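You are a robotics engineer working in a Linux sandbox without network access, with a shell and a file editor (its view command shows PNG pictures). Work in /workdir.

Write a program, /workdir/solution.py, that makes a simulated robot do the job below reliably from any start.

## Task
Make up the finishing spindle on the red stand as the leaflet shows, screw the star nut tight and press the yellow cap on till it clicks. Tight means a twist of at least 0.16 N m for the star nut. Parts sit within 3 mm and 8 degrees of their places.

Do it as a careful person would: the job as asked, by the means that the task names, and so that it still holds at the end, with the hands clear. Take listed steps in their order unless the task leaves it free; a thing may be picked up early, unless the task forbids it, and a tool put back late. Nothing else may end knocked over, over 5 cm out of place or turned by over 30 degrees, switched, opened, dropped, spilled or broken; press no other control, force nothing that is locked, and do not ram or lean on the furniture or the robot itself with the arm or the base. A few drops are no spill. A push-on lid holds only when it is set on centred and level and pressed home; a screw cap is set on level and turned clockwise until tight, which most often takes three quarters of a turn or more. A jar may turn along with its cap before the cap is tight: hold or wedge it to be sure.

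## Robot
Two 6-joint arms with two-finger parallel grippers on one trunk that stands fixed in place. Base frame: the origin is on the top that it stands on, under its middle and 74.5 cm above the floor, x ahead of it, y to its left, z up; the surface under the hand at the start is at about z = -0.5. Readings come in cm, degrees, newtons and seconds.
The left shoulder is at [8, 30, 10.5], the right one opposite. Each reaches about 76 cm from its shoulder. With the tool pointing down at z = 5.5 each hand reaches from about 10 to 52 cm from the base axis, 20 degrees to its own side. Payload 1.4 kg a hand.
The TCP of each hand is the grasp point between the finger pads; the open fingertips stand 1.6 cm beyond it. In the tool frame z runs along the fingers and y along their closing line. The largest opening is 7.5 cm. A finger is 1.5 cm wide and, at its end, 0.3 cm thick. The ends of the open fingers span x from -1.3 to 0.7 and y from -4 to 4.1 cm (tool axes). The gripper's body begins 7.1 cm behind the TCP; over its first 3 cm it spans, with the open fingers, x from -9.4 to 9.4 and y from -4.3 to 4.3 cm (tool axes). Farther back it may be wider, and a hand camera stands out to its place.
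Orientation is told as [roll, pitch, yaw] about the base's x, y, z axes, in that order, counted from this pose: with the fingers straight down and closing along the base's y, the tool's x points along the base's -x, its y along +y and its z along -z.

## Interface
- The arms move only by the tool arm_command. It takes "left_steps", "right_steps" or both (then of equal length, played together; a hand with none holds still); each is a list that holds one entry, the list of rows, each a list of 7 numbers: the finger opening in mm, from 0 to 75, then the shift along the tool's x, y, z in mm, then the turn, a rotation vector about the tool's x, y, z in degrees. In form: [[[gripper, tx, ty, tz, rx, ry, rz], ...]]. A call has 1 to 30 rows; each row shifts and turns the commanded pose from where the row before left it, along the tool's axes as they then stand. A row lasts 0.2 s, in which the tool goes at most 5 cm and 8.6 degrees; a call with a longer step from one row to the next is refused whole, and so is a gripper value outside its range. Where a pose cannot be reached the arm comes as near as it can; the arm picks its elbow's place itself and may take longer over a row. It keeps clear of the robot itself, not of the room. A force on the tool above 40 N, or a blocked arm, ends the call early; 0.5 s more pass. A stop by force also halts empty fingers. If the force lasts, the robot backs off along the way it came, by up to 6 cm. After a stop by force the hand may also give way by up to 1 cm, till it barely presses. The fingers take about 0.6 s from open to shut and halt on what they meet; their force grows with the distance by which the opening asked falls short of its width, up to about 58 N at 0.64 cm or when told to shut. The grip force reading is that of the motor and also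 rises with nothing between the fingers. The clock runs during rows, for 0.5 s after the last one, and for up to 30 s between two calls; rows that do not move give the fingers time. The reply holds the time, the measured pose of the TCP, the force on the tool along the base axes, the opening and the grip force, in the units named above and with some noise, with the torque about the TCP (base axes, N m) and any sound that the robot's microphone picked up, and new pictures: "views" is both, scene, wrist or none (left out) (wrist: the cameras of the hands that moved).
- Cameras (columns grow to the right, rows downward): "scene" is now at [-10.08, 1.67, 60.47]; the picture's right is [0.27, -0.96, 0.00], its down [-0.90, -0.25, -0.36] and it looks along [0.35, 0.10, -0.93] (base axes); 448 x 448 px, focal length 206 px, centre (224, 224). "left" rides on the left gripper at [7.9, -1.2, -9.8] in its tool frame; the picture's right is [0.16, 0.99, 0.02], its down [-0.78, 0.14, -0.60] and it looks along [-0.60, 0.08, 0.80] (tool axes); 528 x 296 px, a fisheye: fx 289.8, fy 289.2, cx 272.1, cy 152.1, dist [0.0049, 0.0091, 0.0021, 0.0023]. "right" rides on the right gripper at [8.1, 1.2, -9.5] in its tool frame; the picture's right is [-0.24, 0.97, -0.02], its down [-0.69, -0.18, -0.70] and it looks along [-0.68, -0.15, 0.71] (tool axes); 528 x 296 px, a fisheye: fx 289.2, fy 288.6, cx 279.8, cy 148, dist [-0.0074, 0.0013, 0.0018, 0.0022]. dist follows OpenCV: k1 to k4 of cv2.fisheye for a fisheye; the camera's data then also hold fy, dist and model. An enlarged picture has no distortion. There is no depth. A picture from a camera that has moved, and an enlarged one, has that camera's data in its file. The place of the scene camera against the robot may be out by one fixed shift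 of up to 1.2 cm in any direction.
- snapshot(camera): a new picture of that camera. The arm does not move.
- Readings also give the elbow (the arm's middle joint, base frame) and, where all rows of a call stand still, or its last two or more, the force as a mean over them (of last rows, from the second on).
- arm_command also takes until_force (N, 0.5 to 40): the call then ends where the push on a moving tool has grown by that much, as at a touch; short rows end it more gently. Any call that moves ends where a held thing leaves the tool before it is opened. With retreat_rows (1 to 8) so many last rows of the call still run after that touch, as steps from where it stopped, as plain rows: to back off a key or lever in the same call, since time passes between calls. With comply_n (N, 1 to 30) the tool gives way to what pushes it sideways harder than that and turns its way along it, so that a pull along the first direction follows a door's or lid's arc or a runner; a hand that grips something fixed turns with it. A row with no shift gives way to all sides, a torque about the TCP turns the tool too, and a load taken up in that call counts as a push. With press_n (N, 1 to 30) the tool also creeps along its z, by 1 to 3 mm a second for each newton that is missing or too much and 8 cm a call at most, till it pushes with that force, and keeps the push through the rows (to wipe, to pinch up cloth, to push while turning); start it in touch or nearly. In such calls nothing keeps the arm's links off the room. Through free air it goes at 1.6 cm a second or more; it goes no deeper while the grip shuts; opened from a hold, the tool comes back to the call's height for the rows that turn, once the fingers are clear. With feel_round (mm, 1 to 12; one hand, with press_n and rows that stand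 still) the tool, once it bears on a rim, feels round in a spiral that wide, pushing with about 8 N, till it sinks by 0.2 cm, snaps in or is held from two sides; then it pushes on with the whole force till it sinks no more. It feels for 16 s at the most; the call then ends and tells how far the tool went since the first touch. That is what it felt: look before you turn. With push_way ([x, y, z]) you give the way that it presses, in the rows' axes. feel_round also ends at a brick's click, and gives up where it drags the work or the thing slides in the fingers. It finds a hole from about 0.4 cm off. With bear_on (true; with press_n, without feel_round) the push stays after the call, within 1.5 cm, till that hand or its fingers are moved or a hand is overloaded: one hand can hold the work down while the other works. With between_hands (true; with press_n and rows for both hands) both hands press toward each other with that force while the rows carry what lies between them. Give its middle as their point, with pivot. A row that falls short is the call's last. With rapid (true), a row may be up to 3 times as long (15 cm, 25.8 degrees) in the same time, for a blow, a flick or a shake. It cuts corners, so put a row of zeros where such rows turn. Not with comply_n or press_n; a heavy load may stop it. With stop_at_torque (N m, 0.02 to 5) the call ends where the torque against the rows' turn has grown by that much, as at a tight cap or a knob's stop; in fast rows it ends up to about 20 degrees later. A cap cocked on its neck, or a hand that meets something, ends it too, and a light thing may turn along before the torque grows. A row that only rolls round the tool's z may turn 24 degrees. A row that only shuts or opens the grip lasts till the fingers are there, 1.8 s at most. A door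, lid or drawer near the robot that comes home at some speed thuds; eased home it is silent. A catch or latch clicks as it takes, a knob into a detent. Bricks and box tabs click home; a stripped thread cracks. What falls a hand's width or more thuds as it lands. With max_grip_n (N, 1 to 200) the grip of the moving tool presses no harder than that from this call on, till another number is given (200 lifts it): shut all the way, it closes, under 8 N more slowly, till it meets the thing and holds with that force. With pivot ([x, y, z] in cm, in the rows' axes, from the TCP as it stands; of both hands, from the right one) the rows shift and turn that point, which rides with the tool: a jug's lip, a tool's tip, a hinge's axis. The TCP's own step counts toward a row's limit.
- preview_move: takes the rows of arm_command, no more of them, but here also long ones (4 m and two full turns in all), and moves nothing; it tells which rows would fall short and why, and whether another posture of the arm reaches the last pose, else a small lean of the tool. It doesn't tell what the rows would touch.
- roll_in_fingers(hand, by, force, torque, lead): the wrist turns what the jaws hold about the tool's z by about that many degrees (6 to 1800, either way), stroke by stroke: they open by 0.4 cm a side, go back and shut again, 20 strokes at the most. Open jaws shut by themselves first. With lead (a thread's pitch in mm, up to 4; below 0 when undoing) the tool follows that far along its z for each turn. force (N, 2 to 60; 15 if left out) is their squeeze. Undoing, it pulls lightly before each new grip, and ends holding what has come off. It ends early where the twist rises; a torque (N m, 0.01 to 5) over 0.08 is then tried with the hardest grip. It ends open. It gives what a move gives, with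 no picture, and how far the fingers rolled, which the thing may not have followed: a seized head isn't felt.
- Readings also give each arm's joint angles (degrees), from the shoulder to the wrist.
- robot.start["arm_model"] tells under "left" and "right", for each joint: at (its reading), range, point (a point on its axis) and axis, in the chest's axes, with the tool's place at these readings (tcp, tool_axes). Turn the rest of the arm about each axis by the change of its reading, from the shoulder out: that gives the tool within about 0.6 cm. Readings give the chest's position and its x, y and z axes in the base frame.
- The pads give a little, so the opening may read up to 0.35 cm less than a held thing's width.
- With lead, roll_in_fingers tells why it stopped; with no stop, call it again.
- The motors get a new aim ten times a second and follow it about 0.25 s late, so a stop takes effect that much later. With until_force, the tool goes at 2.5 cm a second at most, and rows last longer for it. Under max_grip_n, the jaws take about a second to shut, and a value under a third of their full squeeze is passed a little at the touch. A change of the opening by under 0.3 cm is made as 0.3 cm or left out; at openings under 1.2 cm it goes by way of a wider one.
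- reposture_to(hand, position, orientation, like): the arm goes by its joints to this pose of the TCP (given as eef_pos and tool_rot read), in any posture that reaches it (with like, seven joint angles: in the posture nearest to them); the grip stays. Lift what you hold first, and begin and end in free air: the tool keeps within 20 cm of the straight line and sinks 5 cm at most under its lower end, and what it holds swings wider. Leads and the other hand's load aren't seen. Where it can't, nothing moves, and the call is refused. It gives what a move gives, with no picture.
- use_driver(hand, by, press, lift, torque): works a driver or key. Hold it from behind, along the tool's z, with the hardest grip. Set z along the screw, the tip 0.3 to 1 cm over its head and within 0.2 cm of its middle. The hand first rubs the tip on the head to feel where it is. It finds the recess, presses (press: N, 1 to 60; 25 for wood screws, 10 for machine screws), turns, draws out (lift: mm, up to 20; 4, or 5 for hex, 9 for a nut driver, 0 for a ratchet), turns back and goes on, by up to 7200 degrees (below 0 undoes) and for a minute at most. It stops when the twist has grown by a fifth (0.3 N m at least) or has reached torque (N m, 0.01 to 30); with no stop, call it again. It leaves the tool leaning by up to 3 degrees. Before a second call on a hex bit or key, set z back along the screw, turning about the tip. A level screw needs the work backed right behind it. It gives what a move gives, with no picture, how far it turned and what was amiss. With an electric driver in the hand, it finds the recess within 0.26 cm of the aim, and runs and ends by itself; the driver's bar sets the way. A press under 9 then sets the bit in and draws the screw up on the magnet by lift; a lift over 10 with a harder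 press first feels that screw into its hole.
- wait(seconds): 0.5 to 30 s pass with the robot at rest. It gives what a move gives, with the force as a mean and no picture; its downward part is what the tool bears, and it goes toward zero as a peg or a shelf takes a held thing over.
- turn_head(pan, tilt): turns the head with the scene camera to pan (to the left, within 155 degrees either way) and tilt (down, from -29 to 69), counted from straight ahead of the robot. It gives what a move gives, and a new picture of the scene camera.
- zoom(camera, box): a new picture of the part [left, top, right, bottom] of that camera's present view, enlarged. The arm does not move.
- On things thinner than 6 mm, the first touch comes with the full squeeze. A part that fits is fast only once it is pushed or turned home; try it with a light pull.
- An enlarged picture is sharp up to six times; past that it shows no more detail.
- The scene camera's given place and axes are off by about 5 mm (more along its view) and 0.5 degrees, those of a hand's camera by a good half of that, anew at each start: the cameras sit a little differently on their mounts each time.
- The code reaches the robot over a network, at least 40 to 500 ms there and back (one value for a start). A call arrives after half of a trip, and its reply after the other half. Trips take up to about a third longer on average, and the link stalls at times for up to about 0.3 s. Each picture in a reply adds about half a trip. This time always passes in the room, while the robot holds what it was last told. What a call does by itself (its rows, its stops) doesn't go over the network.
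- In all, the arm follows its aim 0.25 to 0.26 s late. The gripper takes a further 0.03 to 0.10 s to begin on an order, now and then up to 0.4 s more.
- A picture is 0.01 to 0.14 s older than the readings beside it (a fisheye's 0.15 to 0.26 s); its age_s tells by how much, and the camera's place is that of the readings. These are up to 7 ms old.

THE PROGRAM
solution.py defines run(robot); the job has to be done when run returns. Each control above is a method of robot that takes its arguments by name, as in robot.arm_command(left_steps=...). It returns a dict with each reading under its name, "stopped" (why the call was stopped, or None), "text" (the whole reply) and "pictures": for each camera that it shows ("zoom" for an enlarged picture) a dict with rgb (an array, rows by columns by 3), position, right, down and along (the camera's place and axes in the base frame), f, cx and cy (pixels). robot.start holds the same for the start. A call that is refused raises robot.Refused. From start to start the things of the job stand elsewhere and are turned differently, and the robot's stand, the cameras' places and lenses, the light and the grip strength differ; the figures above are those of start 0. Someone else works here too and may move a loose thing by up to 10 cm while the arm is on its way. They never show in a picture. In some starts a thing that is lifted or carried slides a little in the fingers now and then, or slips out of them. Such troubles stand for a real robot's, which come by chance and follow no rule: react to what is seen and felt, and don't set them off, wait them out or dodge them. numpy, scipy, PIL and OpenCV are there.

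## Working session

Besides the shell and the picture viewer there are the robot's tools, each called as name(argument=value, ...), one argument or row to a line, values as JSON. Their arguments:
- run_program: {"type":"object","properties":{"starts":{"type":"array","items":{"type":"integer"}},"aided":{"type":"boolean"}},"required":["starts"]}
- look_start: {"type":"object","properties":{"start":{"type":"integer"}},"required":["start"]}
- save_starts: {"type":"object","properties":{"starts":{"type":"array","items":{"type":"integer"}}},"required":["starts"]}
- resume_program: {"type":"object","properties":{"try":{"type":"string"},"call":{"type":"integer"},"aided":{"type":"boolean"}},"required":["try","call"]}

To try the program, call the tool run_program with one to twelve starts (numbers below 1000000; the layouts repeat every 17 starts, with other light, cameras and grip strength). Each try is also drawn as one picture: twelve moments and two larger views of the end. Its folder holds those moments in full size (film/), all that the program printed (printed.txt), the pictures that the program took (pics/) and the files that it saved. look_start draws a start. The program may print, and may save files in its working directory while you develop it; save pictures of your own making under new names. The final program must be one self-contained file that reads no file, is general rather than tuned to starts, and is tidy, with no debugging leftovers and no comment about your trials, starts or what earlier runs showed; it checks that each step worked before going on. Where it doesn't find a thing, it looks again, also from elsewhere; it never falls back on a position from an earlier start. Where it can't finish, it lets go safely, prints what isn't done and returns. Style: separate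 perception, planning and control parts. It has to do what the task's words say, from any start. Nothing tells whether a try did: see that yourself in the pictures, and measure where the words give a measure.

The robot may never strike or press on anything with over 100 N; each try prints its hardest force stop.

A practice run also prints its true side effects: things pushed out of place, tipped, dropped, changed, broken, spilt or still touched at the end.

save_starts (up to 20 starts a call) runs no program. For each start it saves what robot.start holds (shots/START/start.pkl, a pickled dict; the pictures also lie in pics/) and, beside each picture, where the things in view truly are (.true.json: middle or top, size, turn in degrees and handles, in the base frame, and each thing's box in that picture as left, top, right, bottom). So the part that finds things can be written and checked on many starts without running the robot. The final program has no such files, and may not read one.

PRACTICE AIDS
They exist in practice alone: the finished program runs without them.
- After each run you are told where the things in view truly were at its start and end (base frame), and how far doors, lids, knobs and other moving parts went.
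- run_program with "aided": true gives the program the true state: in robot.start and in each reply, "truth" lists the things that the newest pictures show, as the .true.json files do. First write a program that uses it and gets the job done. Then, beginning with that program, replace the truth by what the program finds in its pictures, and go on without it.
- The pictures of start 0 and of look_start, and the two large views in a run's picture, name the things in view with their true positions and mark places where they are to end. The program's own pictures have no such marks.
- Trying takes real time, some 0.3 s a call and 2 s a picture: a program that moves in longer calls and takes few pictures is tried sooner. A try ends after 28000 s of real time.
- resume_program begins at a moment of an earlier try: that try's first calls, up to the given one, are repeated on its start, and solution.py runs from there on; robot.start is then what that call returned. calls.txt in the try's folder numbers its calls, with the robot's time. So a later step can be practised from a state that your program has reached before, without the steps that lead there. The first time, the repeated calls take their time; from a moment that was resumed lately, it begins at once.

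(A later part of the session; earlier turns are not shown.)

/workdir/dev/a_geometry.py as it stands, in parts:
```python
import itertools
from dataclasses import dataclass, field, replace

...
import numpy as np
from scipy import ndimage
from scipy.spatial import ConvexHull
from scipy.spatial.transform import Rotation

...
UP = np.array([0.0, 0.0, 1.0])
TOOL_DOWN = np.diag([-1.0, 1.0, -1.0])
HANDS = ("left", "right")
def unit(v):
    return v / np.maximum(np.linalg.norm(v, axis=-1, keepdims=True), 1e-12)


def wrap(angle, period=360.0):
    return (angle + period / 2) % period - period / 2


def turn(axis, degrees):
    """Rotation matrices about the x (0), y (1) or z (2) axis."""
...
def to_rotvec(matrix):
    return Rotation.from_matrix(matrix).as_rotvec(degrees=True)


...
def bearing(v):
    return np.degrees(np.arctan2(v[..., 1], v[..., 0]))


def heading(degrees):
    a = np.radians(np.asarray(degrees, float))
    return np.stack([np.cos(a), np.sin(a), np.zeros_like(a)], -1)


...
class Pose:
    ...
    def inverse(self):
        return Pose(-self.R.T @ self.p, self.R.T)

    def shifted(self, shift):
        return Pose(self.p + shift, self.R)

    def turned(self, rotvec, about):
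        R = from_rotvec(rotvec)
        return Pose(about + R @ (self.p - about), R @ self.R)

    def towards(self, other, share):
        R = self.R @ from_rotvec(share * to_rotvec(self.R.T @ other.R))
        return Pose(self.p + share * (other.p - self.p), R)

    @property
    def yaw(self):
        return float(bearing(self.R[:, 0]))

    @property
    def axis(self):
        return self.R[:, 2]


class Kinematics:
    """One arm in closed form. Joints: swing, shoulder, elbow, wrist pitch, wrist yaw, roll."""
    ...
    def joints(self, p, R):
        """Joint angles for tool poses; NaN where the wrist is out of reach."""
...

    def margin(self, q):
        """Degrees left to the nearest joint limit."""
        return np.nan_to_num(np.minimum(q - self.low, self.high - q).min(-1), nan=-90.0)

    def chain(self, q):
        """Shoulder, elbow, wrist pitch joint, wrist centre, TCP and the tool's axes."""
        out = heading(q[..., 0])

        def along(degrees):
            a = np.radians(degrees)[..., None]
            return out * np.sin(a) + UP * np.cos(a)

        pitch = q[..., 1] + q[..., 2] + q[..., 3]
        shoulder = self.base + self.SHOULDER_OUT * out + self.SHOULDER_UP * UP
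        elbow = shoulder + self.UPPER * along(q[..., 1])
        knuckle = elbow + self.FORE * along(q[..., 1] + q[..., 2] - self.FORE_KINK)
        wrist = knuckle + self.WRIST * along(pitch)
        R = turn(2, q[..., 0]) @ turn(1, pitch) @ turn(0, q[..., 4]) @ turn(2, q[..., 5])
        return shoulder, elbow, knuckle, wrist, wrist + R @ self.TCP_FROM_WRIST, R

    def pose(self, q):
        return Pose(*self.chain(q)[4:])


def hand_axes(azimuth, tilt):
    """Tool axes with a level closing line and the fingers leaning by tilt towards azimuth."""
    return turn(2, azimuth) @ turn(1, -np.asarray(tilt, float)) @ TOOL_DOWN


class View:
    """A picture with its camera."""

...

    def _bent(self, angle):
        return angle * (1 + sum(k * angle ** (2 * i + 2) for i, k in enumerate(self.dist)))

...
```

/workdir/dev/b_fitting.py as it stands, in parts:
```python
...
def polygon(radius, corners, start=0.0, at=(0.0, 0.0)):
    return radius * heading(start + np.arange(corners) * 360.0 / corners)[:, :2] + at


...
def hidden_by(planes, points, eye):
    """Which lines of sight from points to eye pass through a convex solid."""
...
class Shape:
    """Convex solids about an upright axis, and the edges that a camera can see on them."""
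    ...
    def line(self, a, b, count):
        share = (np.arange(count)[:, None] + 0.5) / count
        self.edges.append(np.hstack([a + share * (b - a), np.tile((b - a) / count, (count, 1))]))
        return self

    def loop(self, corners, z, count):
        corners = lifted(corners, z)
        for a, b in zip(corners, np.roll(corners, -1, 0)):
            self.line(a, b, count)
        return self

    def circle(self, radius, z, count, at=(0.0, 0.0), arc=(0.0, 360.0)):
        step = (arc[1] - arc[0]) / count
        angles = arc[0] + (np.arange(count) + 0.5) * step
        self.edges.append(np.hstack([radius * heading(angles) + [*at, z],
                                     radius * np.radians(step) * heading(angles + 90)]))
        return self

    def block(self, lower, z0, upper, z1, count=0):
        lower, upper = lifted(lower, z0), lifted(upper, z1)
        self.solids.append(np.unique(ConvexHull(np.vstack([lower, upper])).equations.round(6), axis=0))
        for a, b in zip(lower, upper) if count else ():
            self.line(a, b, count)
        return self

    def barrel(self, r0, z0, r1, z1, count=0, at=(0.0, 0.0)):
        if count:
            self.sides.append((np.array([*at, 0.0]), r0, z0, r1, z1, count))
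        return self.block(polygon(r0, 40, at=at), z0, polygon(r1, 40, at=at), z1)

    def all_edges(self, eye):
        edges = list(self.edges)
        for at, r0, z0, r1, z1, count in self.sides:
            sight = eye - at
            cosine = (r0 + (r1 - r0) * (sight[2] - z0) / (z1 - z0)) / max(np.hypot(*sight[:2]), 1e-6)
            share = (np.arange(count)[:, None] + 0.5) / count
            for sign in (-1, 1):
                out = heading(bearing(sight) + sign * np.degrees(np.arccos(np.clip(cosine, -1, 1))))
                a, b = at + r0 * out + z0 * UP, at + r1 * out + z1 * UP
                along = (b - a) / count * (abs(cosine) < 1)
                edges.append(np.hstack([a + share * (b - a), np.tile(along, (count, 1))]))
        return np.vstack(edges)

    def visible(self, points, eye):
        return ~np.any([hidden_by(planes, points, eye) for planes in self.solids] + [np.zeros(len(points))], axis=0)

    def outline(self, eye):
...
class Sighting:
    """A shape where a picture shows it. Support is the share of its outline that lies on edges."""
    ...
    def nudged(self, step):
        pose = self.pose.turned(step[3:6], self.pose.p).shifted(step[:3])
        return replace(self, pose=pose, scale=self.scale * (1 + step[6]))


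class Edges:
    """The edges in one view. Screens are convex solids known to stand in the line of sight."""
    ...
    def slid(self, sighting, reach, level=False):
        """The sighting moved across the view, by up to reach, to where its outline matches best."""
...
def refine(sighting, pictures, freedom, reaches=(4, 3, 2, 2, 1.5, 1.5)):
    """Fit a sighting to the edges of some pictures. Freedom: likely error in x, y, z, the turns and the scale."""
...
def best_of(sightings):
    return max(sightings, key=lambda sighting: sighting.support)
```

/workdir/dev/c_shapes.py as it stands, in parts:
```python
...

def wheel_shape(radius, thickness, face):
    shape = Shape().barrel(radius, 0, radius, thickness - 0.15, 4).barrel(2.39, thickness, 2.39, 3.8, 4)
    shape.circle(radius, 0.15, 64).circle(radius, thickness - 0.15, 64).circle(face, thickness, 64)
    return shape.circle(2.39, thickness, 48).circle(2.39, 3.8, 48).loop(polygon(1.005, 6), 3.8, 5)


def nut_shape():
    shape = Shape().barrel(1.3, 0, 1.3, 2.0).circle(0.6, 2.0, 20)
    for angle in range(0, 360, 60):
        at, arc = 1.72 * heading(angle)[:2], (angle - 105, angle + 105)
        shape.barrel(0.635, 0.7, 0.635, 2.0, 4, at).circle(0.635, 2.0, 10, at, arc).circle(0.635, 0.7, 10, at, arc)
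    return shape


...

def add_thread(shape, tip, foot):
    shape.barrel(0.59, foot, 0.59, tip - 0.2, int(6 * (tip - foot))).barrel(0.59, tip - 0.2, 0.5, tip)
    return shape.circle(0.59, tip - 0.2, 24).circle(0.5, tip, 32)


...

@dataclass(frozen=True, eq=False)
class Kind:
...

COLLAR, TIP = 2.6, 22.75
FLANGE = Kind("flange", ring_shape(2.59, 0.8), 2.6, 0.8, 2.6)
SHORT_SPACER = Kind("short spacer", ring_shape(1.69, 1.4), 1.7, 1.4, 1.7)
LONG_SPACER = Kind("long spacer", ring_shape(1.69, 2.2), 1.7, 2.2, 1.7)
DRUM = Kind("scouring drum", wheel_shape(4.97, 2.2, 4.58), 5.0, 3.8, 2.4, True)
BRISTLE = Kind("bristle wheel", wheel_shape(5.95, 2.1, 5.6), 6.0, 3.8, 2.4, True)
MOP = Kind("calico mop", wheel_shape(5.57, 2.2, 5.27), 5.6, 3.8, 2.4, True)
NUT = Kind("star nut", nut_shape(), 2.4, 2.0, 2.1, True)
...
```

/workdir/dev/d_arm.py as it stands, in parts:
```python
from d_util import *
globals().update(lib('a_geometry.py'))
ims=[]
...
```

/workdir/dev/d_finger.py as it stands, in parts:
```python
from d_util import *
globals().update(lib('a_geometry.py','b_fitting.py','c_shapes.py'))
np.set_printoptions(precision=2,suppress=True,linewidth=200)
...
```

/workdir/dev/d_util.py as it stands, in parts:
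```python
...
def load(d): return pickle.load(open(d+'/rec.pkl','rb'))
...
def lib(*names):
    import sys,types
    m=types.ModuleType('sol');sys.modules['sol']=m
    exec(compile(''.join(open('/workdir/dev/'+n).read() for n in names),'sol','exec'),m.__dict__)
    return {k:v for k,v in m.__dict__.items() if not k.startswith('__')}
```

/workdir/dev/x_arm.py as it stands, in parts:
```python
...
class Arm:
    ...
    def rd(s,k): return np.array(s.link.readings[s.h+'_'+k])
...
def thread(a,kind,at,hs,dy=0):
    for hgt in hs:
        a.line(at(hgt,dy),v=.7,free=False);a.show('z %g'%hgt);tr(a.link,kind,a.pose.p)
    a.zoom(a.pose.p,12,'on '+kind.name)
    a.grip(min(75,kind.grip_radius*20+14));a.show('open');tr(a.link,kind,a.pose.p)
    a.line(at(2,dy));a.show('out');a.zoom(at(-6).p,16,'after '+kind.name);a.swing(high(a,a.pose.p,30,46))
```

View /workdir/pics/a.png

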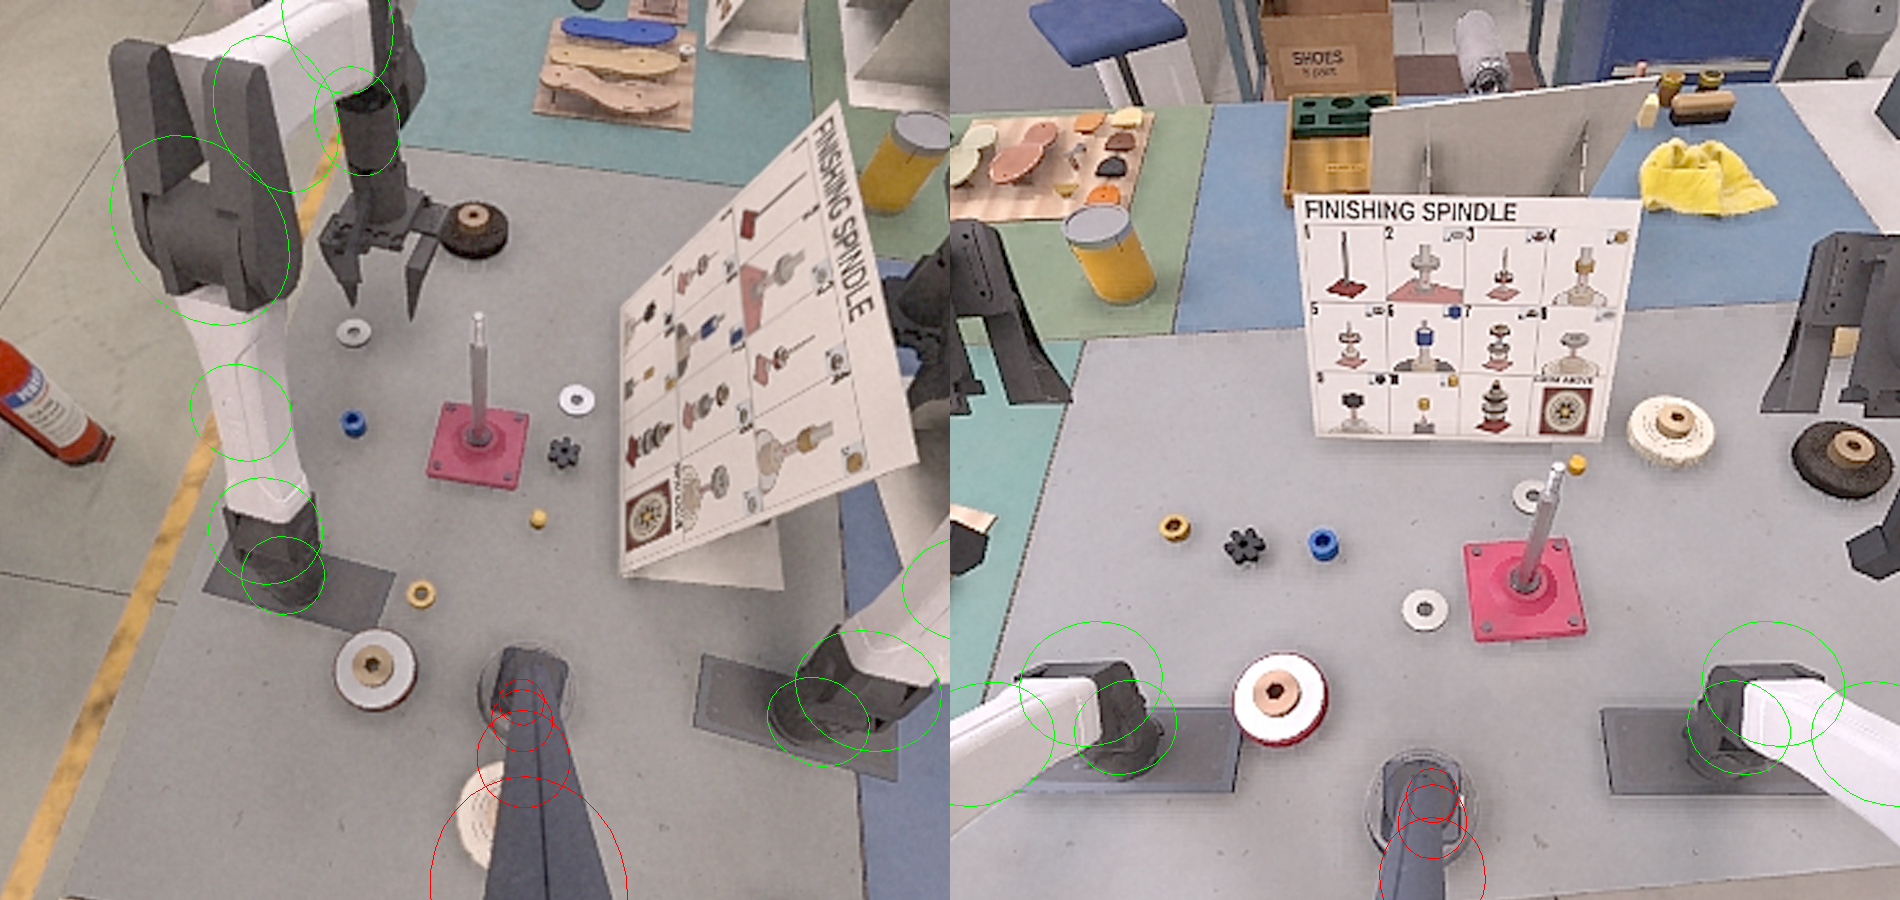

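```bash
cd /workdir/dev && python - <<'E'
s=open('c_shapes.py').read()
a=s.index('def wheel_shape');b=s.index('def nut_shape')
s=s[:a]+'''def wheel_shape(radius, face):
    shape = Shape().barrel(radius, 0.3, radius, 1.9, 6).barrel(radius, 1.9, face, 2.2).barrel(2.39, 2.2, 2.39, 3.8, 8)
    shape.circle(radius, 0.3, 64).circle(radius, 1.9, 64).circle(face, 2.22, 64)
    return shape.circle(2.39, 2.2, 48).circle(2.39, 3.8, 64).loop(polygon(1.01, 6), 3.8, 6)


'''+s[b:]
a=s.index('def add_thread');b=s.index('@dataclass(frozen')
s=s[:a]+'''def shaft_shape(length):
    """The six-sided shaft with its thread. The origin is the tip."""
    wide, narrow = polygon(0.985, 6), polygon(0.64, 6)
    shape = Shape().block(wide, -length, wide, -3.93, 24).loop(wide, -3.93, 5).block(wide, -3.93, narrow, -3.44, 4)
    shape.barrel(0.59, -3.44, 0.59, -0.2, 20).barrel(0.59, -0.2, 0.5, 0)
    return shape.circle(0.59, -3.44, 24).circle(0.59, -0.2, 24).circle(0.5, 0, 32)


def stand_shape():
    wide, top = polygon(6.5 * 2 ** 0.5, 4, 45), polygon(6.1 * 2 ** 0.5, 4, 45)
    shape = Shape().block(wide, 0.4, wide, 0.95).block(wide, 0.95, top, 1.4)
    shape.loop(wide, 0.5, 16).loop(wide, 0.95, 16).loop(top, 1.4, 16)
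    for at in polygon(5 * 2 ** 0.5, 4, 45):
        bolt = polygon(0.7, 6, 30, at)
        shape.block(bolt, 1.4, bolt, 1.85).loop(bolt, 1.4, 2).loop(bolt, 1.85, 2)
    shape.barrel(4.0, 1.4, 2.6, 2.6).circle(4.0, 1.4, 32).circle(2.6, 2.6, 32)
    shape.barrel(1.8, 2.6, 1.8, COLLAR).circle(1.8, 2.6, 32).circle(1.8, COLLAR, 32)
    return shape.add(shaft_shape(TIP - COLLAR), TIP)


def spindle_shape(stack):
    """The upper end of the spindle with what of the stack reaches up to it. The origin is the tip."""
    shape, z = shaft_shape(12), COLLAR - TIP
    for kind in stack:
        if z > -11:
            shape.add(kind.shape, z)
        z += kind.height
    return shape


def fingers_shape(opening):
    """The outline of both fingers as the hand's camera sees it, in the tool frame."""
    corners = np.array([[0.59, 2.03, -4.19], [0.59, 0.77, -1.2], [0.58, 0.56, 0.02], [0.59, 0.28, 1.55],
                        [0.52, 0.02, 1.58], [-0.59, 0.0, 1.47], [-3.1, 0.09, -1.28]]) + [0, opening / 2, 0]
    shape = Shape()
    for finger in (corners, corners * [1, -1, 1]):
        for a, b, count in zip(finger, finger[1:], (14, 10, 10, 4, 8, 14)):
            shape.line(a, b, count)
    return shape


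'''+s[b:]
s=s.replace("2.6, 22.75","3.0, 23.1").replace("wheel_shape(4.97, 2.2, 4.58)","wheel_shape(5.0, 4.6)").replace("wheel_shape(5.95, 2.1, 5.6)","wheel_shape(5.95, 5.7)").replace("wheel_shape(5.57, 2.2, 5.27)","wheel_shape(5.63, 5.3)")
open('c_shapes.py','w').write(s)

s=open('b_fitting.py').read()
s=s.replace('''    def all_edges(self, eye):''','''    def add(self, other, z):
        self.solids += [planes - np.outer(planes[:, 2], [0, 0, 0, z]) for planes in other.solids]
        self.sides += [(at, r0, z0 + z, r1, z1 + z, count) for at, r0, z0, r1, z1, count in other.sides]
        self.edges += [edges + [0, 0, z, 0, 0, 0] for edges in other.edges]
        return self

    def all_edges(self, eye):''')
s=s.replace('''        return ~np.any([hidden_by(planes, points, eye) for planes in self.solids] + [np.zeros(len(points))], axis=0)
''','''        seen = np.ones(len(points), bool)
        for planes in self.solids:
            seen[seen] = ~hidden_by(planes, points[seen], eye)
        return seen
''')
s=s.replace("polygon(r0, 40, at=at), z0, polygon(r1, 40, at=at)","polygon(r0, 24, at=at), z0, polygon(r1, 24, at=at)")
s+='''

def search(view, guesses, reach, freedom, screens=(), level=False):
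    """Slide every guess over a half-size picture, then fit the most promising ones at full size."""
    coarse, fine = Edges(view.halved(), screens), Edges(view, screens)
    rough = sorted((coarse.slid(guess, reach, level) for guess in guesses), key=lambda found: -found.support)
    return best_of([refine(refine(found, [coarse], freedom, (5, 4, 3, 2)), [fine], freedom) for found in rough[:4]])


def variations(guess, view, depths=(0,), nods=(0,), leans=(0,), spins=(0,)):
    """A guess nearer and farther, tipped towards the camera and sideways, and spun about its axis."""
    ray = unit(guess.pose.p - view.pose.p)
    across = unit(np.cross(ray, guess.pose.axis))
    ahead = np.cross(guess.pose.axis, across)
    return [guess.nudged([*(depth * ray), *(nod * across + lean * ahead + spin * guess.pose.axis), 0])
            for depth, nod, lean, spin in itertools.product(depths, nods, leans, spins)]
'''
open('b_fitting.py','w').write(s)

s=open('a_geometry.py').read()
s=s.replace("import itertools\n","import copy\nimport itertools\n").replace("from scipy import ndimage\n","from scipy import ndimage\nfrom scipy.sparse.csgraph import shortest_path\n")
s=s.replace('''    def _bent(self''','''    def seen_from(self, pose):
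        view = copy.copy(self)
        view.pose = pose
        return view

    def halved(self):
        view = copy.copy(self)
        view.size, view.f, view.centre = self.size // 2, self.f / 2, (self.centre - 0.5) / 2
        view.rgb = cv2.resize(self.rgb, tuple(view.size), interpolation=cv2.INTER_AREA)
        return view

    def _bent(self''')
s=s.replace('''    def margin(self, q):''','''    def along(self, poses):
        return self.joints(np.array([pose.p for pose in poses]), np.array([pose.R for pose in poses]))

    def margin(self, q):''').replace("        def along(degrees):","        def link(degrees):").replace("* along(","* link(")
s=s.replace('''        return Pose(*self.chain(q)[4:])
''','''        return Pose(*self.chain(q)[4:])

    def torques(self, q, point, force, moment=(0.0, 0.0, 0.0)):
        """Joint torques (N m) with which the hand exerts a force at a point, and a moment."""
        shoulder, elbow, knuckle, wrist, _, R = self.chain(q)
        across = heading(q[0] + 90)
        axes = np.array([UP, across, across, across, unit(np.cross(across, R[:, 2])), R[:, 2]])
        levers = (point - np.array([self.base, shoulder, elbow, knuckle, wrist, wrist])) / 100
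        return (axes * (np.cross(levers, force) + moment)).sum(1)
''')
s=s.replace('''    @property
    def yaw(self):''','''    def steps_to(self, other, length, angle):
        count = 1 + int(max(np.linalg.norm(other.p - self.p) / length,
                            np.linalg.norm(to_rotvec(self.R.T @ other.R)) / angle))
        return [self.towards(other, (i + 1) / count) for i in range(count)]

    @property
    def yaw(self):''')
open('a_geometry.py','w').write(s)
E
cat > e_world.py <<'E'


# ======================================================================================
# Perception: what is known of the bench, and of the robot's own errors
# ======================================================================================


@dataclass(eq=False)
class Part:
    kind: Kind
    pose: Pose


@dataclass
class World:
    """The stand's x axis points at a corner of its shaft. Stand and parts share one scale."""

    stand: Pose
    scale: float
    leaflet: Sighting = None
    loose: list = field(default_factory=list)
    stack: list = field(default_factory=list)

    @property
    def table(self):
        return self.stand.p[2]

    @property
    def tip(self):
        return self.stand.p + TIP * self.scale * UP

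    @property
    def seat(self):
        """Where the next part comes to rest."""
        return self.stand.p + (COLLAR + sum(kind.height for kind in self.stack)) * self.scale * UP

    def relative(self, point):
        return (point - self.stand.p) / self.scale

    def correct(self, stand, scale):
        """Adopt a better place and size of the stand; all that was found relative to it goes along."""
        for thing in self.loose + [self.leaflet]:
            thing.pose = Pose(stand.p + scale * self.relative(thing.pose.p), thing.pose.R)
        self.leaflet.scale *= scale / self.scale
        self.stand, self.scale = stand, scale


class Calibration:
    """Reconciles the hand cameras' sightings with the scene camera's.

    Unknown are the stand's place, turn and scale, and for each arm the offsets of its joints and their sag.
    """

    SPREAD = np.array([5, 5, 1, 1.5, 0.1] + 2 * [2.5, 2, 2.5, 2.5, 2.5, 2.5, 0.8, 0.8, 0.8])
    ON_TABLE = np.array([0.45, 0.45, 0.1, 0.6, 0.6, np.inf])
    ON_SHAFT = np.array([0.08, 0.08, 0.08, 1.0, 1.0, 1.5])
    ON_STACK = np.array([0.08, 0.08, 0.12, 1.0, 1.0, np.inf])

    def __init__(self, world, scene_camera):
        self.world = world
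        self.scene_camera, self.scene_relative = scene_camera, world.relative(scene_camera)
        self.prior = np.concatenate([world.stand.p, [world.stand.yaw, world.scale], np.zeros(18)])
        self.values = self.prior.copy()
        self.records = {hand: [] for hand in HANDS}

    def scene_shift(self, values=None):
        values = self.values if values is None else values
        return values[:3] + values[4] * self.scene_relative - self.scene_camera

    def joint_error(self, hand, q, values=None):
        """True less read joint angles."""
        own = (self.values if values is None else values)[5:].reshape(2, 9)[HANDS.index(hand)]
        leans = np.sin(np.radians(np.cumsum(q[..., 1:4], -1)))
        loads = leans @ np.array([[0.7, 0, 0], [0.5, 0.8, 0], [0.2, 0.3, 1]])
        return own[:6] + (loads * own[6:]) @ np.eye(6)[1:4]

    def misfit(self, values):
        rows = []
        for hand in (hand for hand in HANDS if self.records[hand]):
            q, eye, sight, axes, landmark, spread = map(np.array, zip(*self.records[hand]))
            *_, tcp, R = ARMS[hand].chain(q + self.joint_error(hand, q, values))
            place = tcp + np.einsum("nij,nj->ni", R, eye + values[4] * sight) - values[:3] - values[4] * landmark
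            axes = R @ axes
            spin = wrap(bearing(axes[..., 0]) - values[3], 60)
            rows.append(np.column_stack([place, np.degrees(axes[:, :2, 2]), spin]) / spread)
        return np.concatenate([(values - self.prior) / self.SPREAD, self.scene_shift(values) / 0.8, *np.vstack(rows)])

    def learn(self, hand, q, eye, seen, landmark, spread):
        """Take in a sighting (seen, and the eye that saw it, in the tool frame) at the read joint angles q."""
        sight = (seen.p - eye) / self.world.scale
        self.records[hand].append((q, eye, sight, seen.R, self.world.relative(landmark), spread))
        for round_ in range(5):
            misfit = self.misfit(self.values)
            weight = 1 / np.sqrt(1 + (misfit / 3) ** 2 * (round_ > 0))
            weight[:len(self.prior) + 3] = 1
            slopes = np.column_stack([(self.misfit(self.values + 1e-3 * step) - misfit) / 1e-3
                                      for step in np.diag(self.SPREAD)])
            self.values -= self.SPREAD * np.linalg.lstsq(slopes * weight[:, None], misfit * weight, rcond=None)[0]
        self.world.correct(Pose(self.values[:3].copy(), turn(2, self.values[3])), self.values[4])
E
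python - <<'E'
s=open('/workdir/dev/a_geometry.py').read()
s=s.replace('''def hand_axes(''','''ARMS = {hand: Kinematics(hand) for hand in HANDS}


def hand_axes(''')
open('/workdir/dev/a_geometry.py','w').write(s)
E
cat > d_cal.py <<'E'
from d_util import *
import time
globals().update(lib('a_geometry.py','b_fitting.py','c_shapes.py','e_world.py'))
np.set_printoptions(precision=2,suppress=True,linewidth=200)
D=load('/workdir/runs/013_start6');S=pickle.load(open('/workdir/shots/6/start.pkl','rb'))
rp=lambda rd,h:Pose(np.array(rd[h+'_eef_pos']),Rotation.from_euler('xyz',rd[h+'_tool_rot'],degrees=True).as_matrix()@TOOL_DOWN)
cam={h:rp(S,h).inverse()@View(S['pictures'][h]).pose for h in HANDS};sh={'left':np.array([-.23,.23,.3]),'right':np.array([.17,.27,-.28])}
C=np.array([-10,0,60.5]);k=.975;f=lambda p:C+k*(np.array(p)-C)+[-.7,.5,-1.2]
W=World(Pose(f([24.58,-11.57,-.8]),turn(2,7)),.99*k,Sighting(None,Pose(np.zeros(3)),1));cal=Calibration(W,C)
P=[(FLANGE,[37.7,-13.8],0),(DRUM,[11,15.1],-33),(SHORT_SPACER,[32.7,30.9],0),(BRISTLE,[43.6,-54.9],86),(LONG_SPACER,[30.1,12.2],0),(MOP,[48.4,-33.1],207),(FLANGE,[21.7,-.1],0)]
W.loose=[Part(kd,Pose(f(p+[-.8]),turn(2,y))) for kd,p,y in P];i=-1;top=spindle_shape([])
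for r in D['rec']:
    tag,h=r['tag'],r['h'];v=View(r['pic']);T=v.pose@cam[h].inverse();q=ARMS[h].joints(T.p,T.R);T=ARMS[h].pose(q+cal.joint_error(h,q));c=cam[h].shifted(-sh[h]);v=v.seen_from(T@c);t0=time.time()
    i+=tag.startswith('hover');wide=(-4,0,4) if not cal.records[h] else (0,)
    if tag.startswith(('hover','near')): g=Sighting(W.loose[i].kind.shape,W.loose[i].pose,W.scale);sp=cal.ON_TABLE
    elif tag=='tip': g=Sighting(top,Pose(W.tip,W.stand.R),W.scale);sp=cal.ON_SHAFT
    else: continue
    s=search(v,variations(g,v,(-1.4,-.7,0,.7,1.4),wide,wide),2.5,[1,1,1,2,2,2,0]);t1=time.time()
    cal.learn(h,q,c.p,T.inverse()@s.pose,g.pose.p,sp)
    print(h[0],tag[:12].ljust(12),s.pose.p-g.pose.p,np.degrees(s.pose.axis[:2]),round(s.pose.yaw-g.pose.yaw,1),'sup %.2f k %.3f'%(s.support,W.scale),W.stand.p,'%.1f %.1f'%(t1-t0,time.time()-t1))
print(cal.values[:5],cal.values[5:].reshape(2,9))
E
python d_cal.py
```

```text
r hover flange [ 2.23 -0.21  0.64] [-2.76 -1.83] -0.1 sup 0.85 k 0.975 [ 23.48 -11.03  -1.01] 0.1 0.0
r near flange  [-0.16  0.08 -0.  ] [-0.05  0.12] -0.0 sup 0.82 k 0.975 [ 23.44 -11.03  -1.  ] 0.1 0.0
r tip          [ 0.03 -0.41  0.42] [1.89 1.5 ] 1.9 sup 0.68 k 0.990 [ 24.   -11.52  -1.08] 0.1 0.0
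r tip          [0.17 0.23 0.29] [1.42 0.5 ] 0.4 sup 0.69 k 0.989 [ 23.9  -11.57  -0.96] 0.1 0.0
r hover scouri [-0.29  0.18  0.6 ] [ 0.08 -1.59] 2.1 sup 0.86 k 0.997 [ 24.31 -11.42  -1.12] 0.1 0.0
r near scourin [-0.38 -0.05  0.13] [-0.06 -0.5 ] 1.8 sup 0.83 k 0.998 [ 24.35 -11.52  -1.1 ] 0.1 0.0
r tip          [ 0.08 -0.02  0.05] [2.25 1.55] -1.0 sup 0.67 k 0.999 [ 24.46 -11.45  -1.09] 0.1 0.0
r tip          [-0.17  0.16 -0.42] [ 0.45 -2.35] -1.6 sup 0.51 k 0.994 [ 24.44 -11.29  -1.16] 0.1 0.0
l hover short  [ 0.86 -0.15  0.75] [-1.7  -3.23] -0.1 sup 0.89 k 0.993 [ 24.42 -11.35  -1.15] 0.1 0.0
l near short s [-0.24  0.04 -0.04] [ 0.61 -0.75] -0.0 sup 0.89 k 0.993 [ 24.41 -11.35  -1.14] 0.1 0.0
l tip          [ 1.42 -0.39  0.48] [ 1.53 -0.92] -3.8 sup 0.65 k 0.992 [ 24.59 -11.7   -0.91] 0.1 0.0
l tip          [-0.06  0.22 -0.15] [ 2.25 -2.2 ] -1.0 sup 0.65 k 0.993 [ 24.65 -11.69  -0.95] 0.1 0.0
r hover bristl [-1.37 -0.89 -0.46] [0.78 0.6 ] 1.5 sup 0.63 k 0.990 [ 24.31 -11.58  -0.88] 0.1 0.0
r near bristle [-0.76 -0.65 -0.33] [0.7  0.98] 1.2 sup 0.60 k 0.988 [ 24.11 -11.56  -0.91] 0.1 0.0
r tip          [0.09 0.14 0.1 ] [2.16 0.61] 0.8 sup 0.73 k 0.989 [ 24.12 -11.56  -0.88] 0.1 0.0
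r tip          [-0.26 -0.21  0.02] [ 1.58 -1.99] 0.1 sup 0.55 k 0.989 [ 24.07 -11.65  -0.93] 0.1 0.0
l hover long s [-0.02 -0.26  0.06] [0.17 0.46] 0.0 sup 0.91 k 0.988 [ 24.06 -11.66  -0.94] 0.1 0.0
l near long sp [-0.24 -0.19  0.06] [ 0.29 -0.05] 0.0 sup 0.88 k 0.988 [ 24.04 -11.68  -0.91] 0.1 0.0
l tip          [-0.11  0.11 -0.07] [ 2.09 -2.2 ] -1.2 sup 0.67 k 0.989 [ 24.09 -11.69  -0.92] 0.1 0.0
l tip          [ 0.11  0.15 -0.08] [ 1.51 -2.29] -0.2 sup 0.74 k 0.989 [ 24.11 -11.69  -0.92] 0.1 0.0
r hover calico [-0.31 -0.35 -0.42] [-0.03  0.26] 1.6 sup 0.76 k 0.990 [ 24.06 -11.68  -0.91] 0.1 0.0
r near calico  [-0.27 -0.12 -0.26] [-0.23  0.29] 1.5 sup 0.69 k 0.990 [ 24.04 -11.68  -0.93] 0.1 0.0
r tip          [ 0.06 -0.01  0.03] [2.16 0.48] -0.2 sup 0.66 k 0.990 [ 24.06 -11.67  -0.92] 0.1 0.0
r tip          [-0.21  0.07 -0.15] [ 2.19 -2.37] -0.5 sup 0.49 k 0.988 [ 24.03 -11.63  -0.94] 0.1 0.0
r hover flange [-0.39 -0.   -0.09] [ 0.41 -0.95] 0.0 sup 0.84 k 0.989 [ 24.07 -11.63  -0.94] 0.1 0.0
r near flange  [-0.93 -0.24 -0.6 ] [1.19 0.1 ] 0.0 sup 0.85 k 0.991 [ 24.11 -11.64  -0.92] 0.1 0.0
r tip          [-0.05 -0.2  -0.1 ] [2.08 1.01] 0.1 sup 0.71 k 0.991 [ 24.12 -11.65  -0.91] 0.1 0.0
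r tip          [-0.24 -0.11  0.15] [1.93 0.29] 0.7 sup 0.56 k 0.991 [ 24.12 -11.66  -0.91] 0.1 0.0
[ 24.12 -11.66  -0.91   4.86   0.99] [[-0.65 -0.93  0.65  0.83 -1.27 -6.06  0.95  0.6   0.2 ]
 [-0.02 -0.33  0.29  0.98  1.52  1.94  0.83  0.72  0.81]]
```

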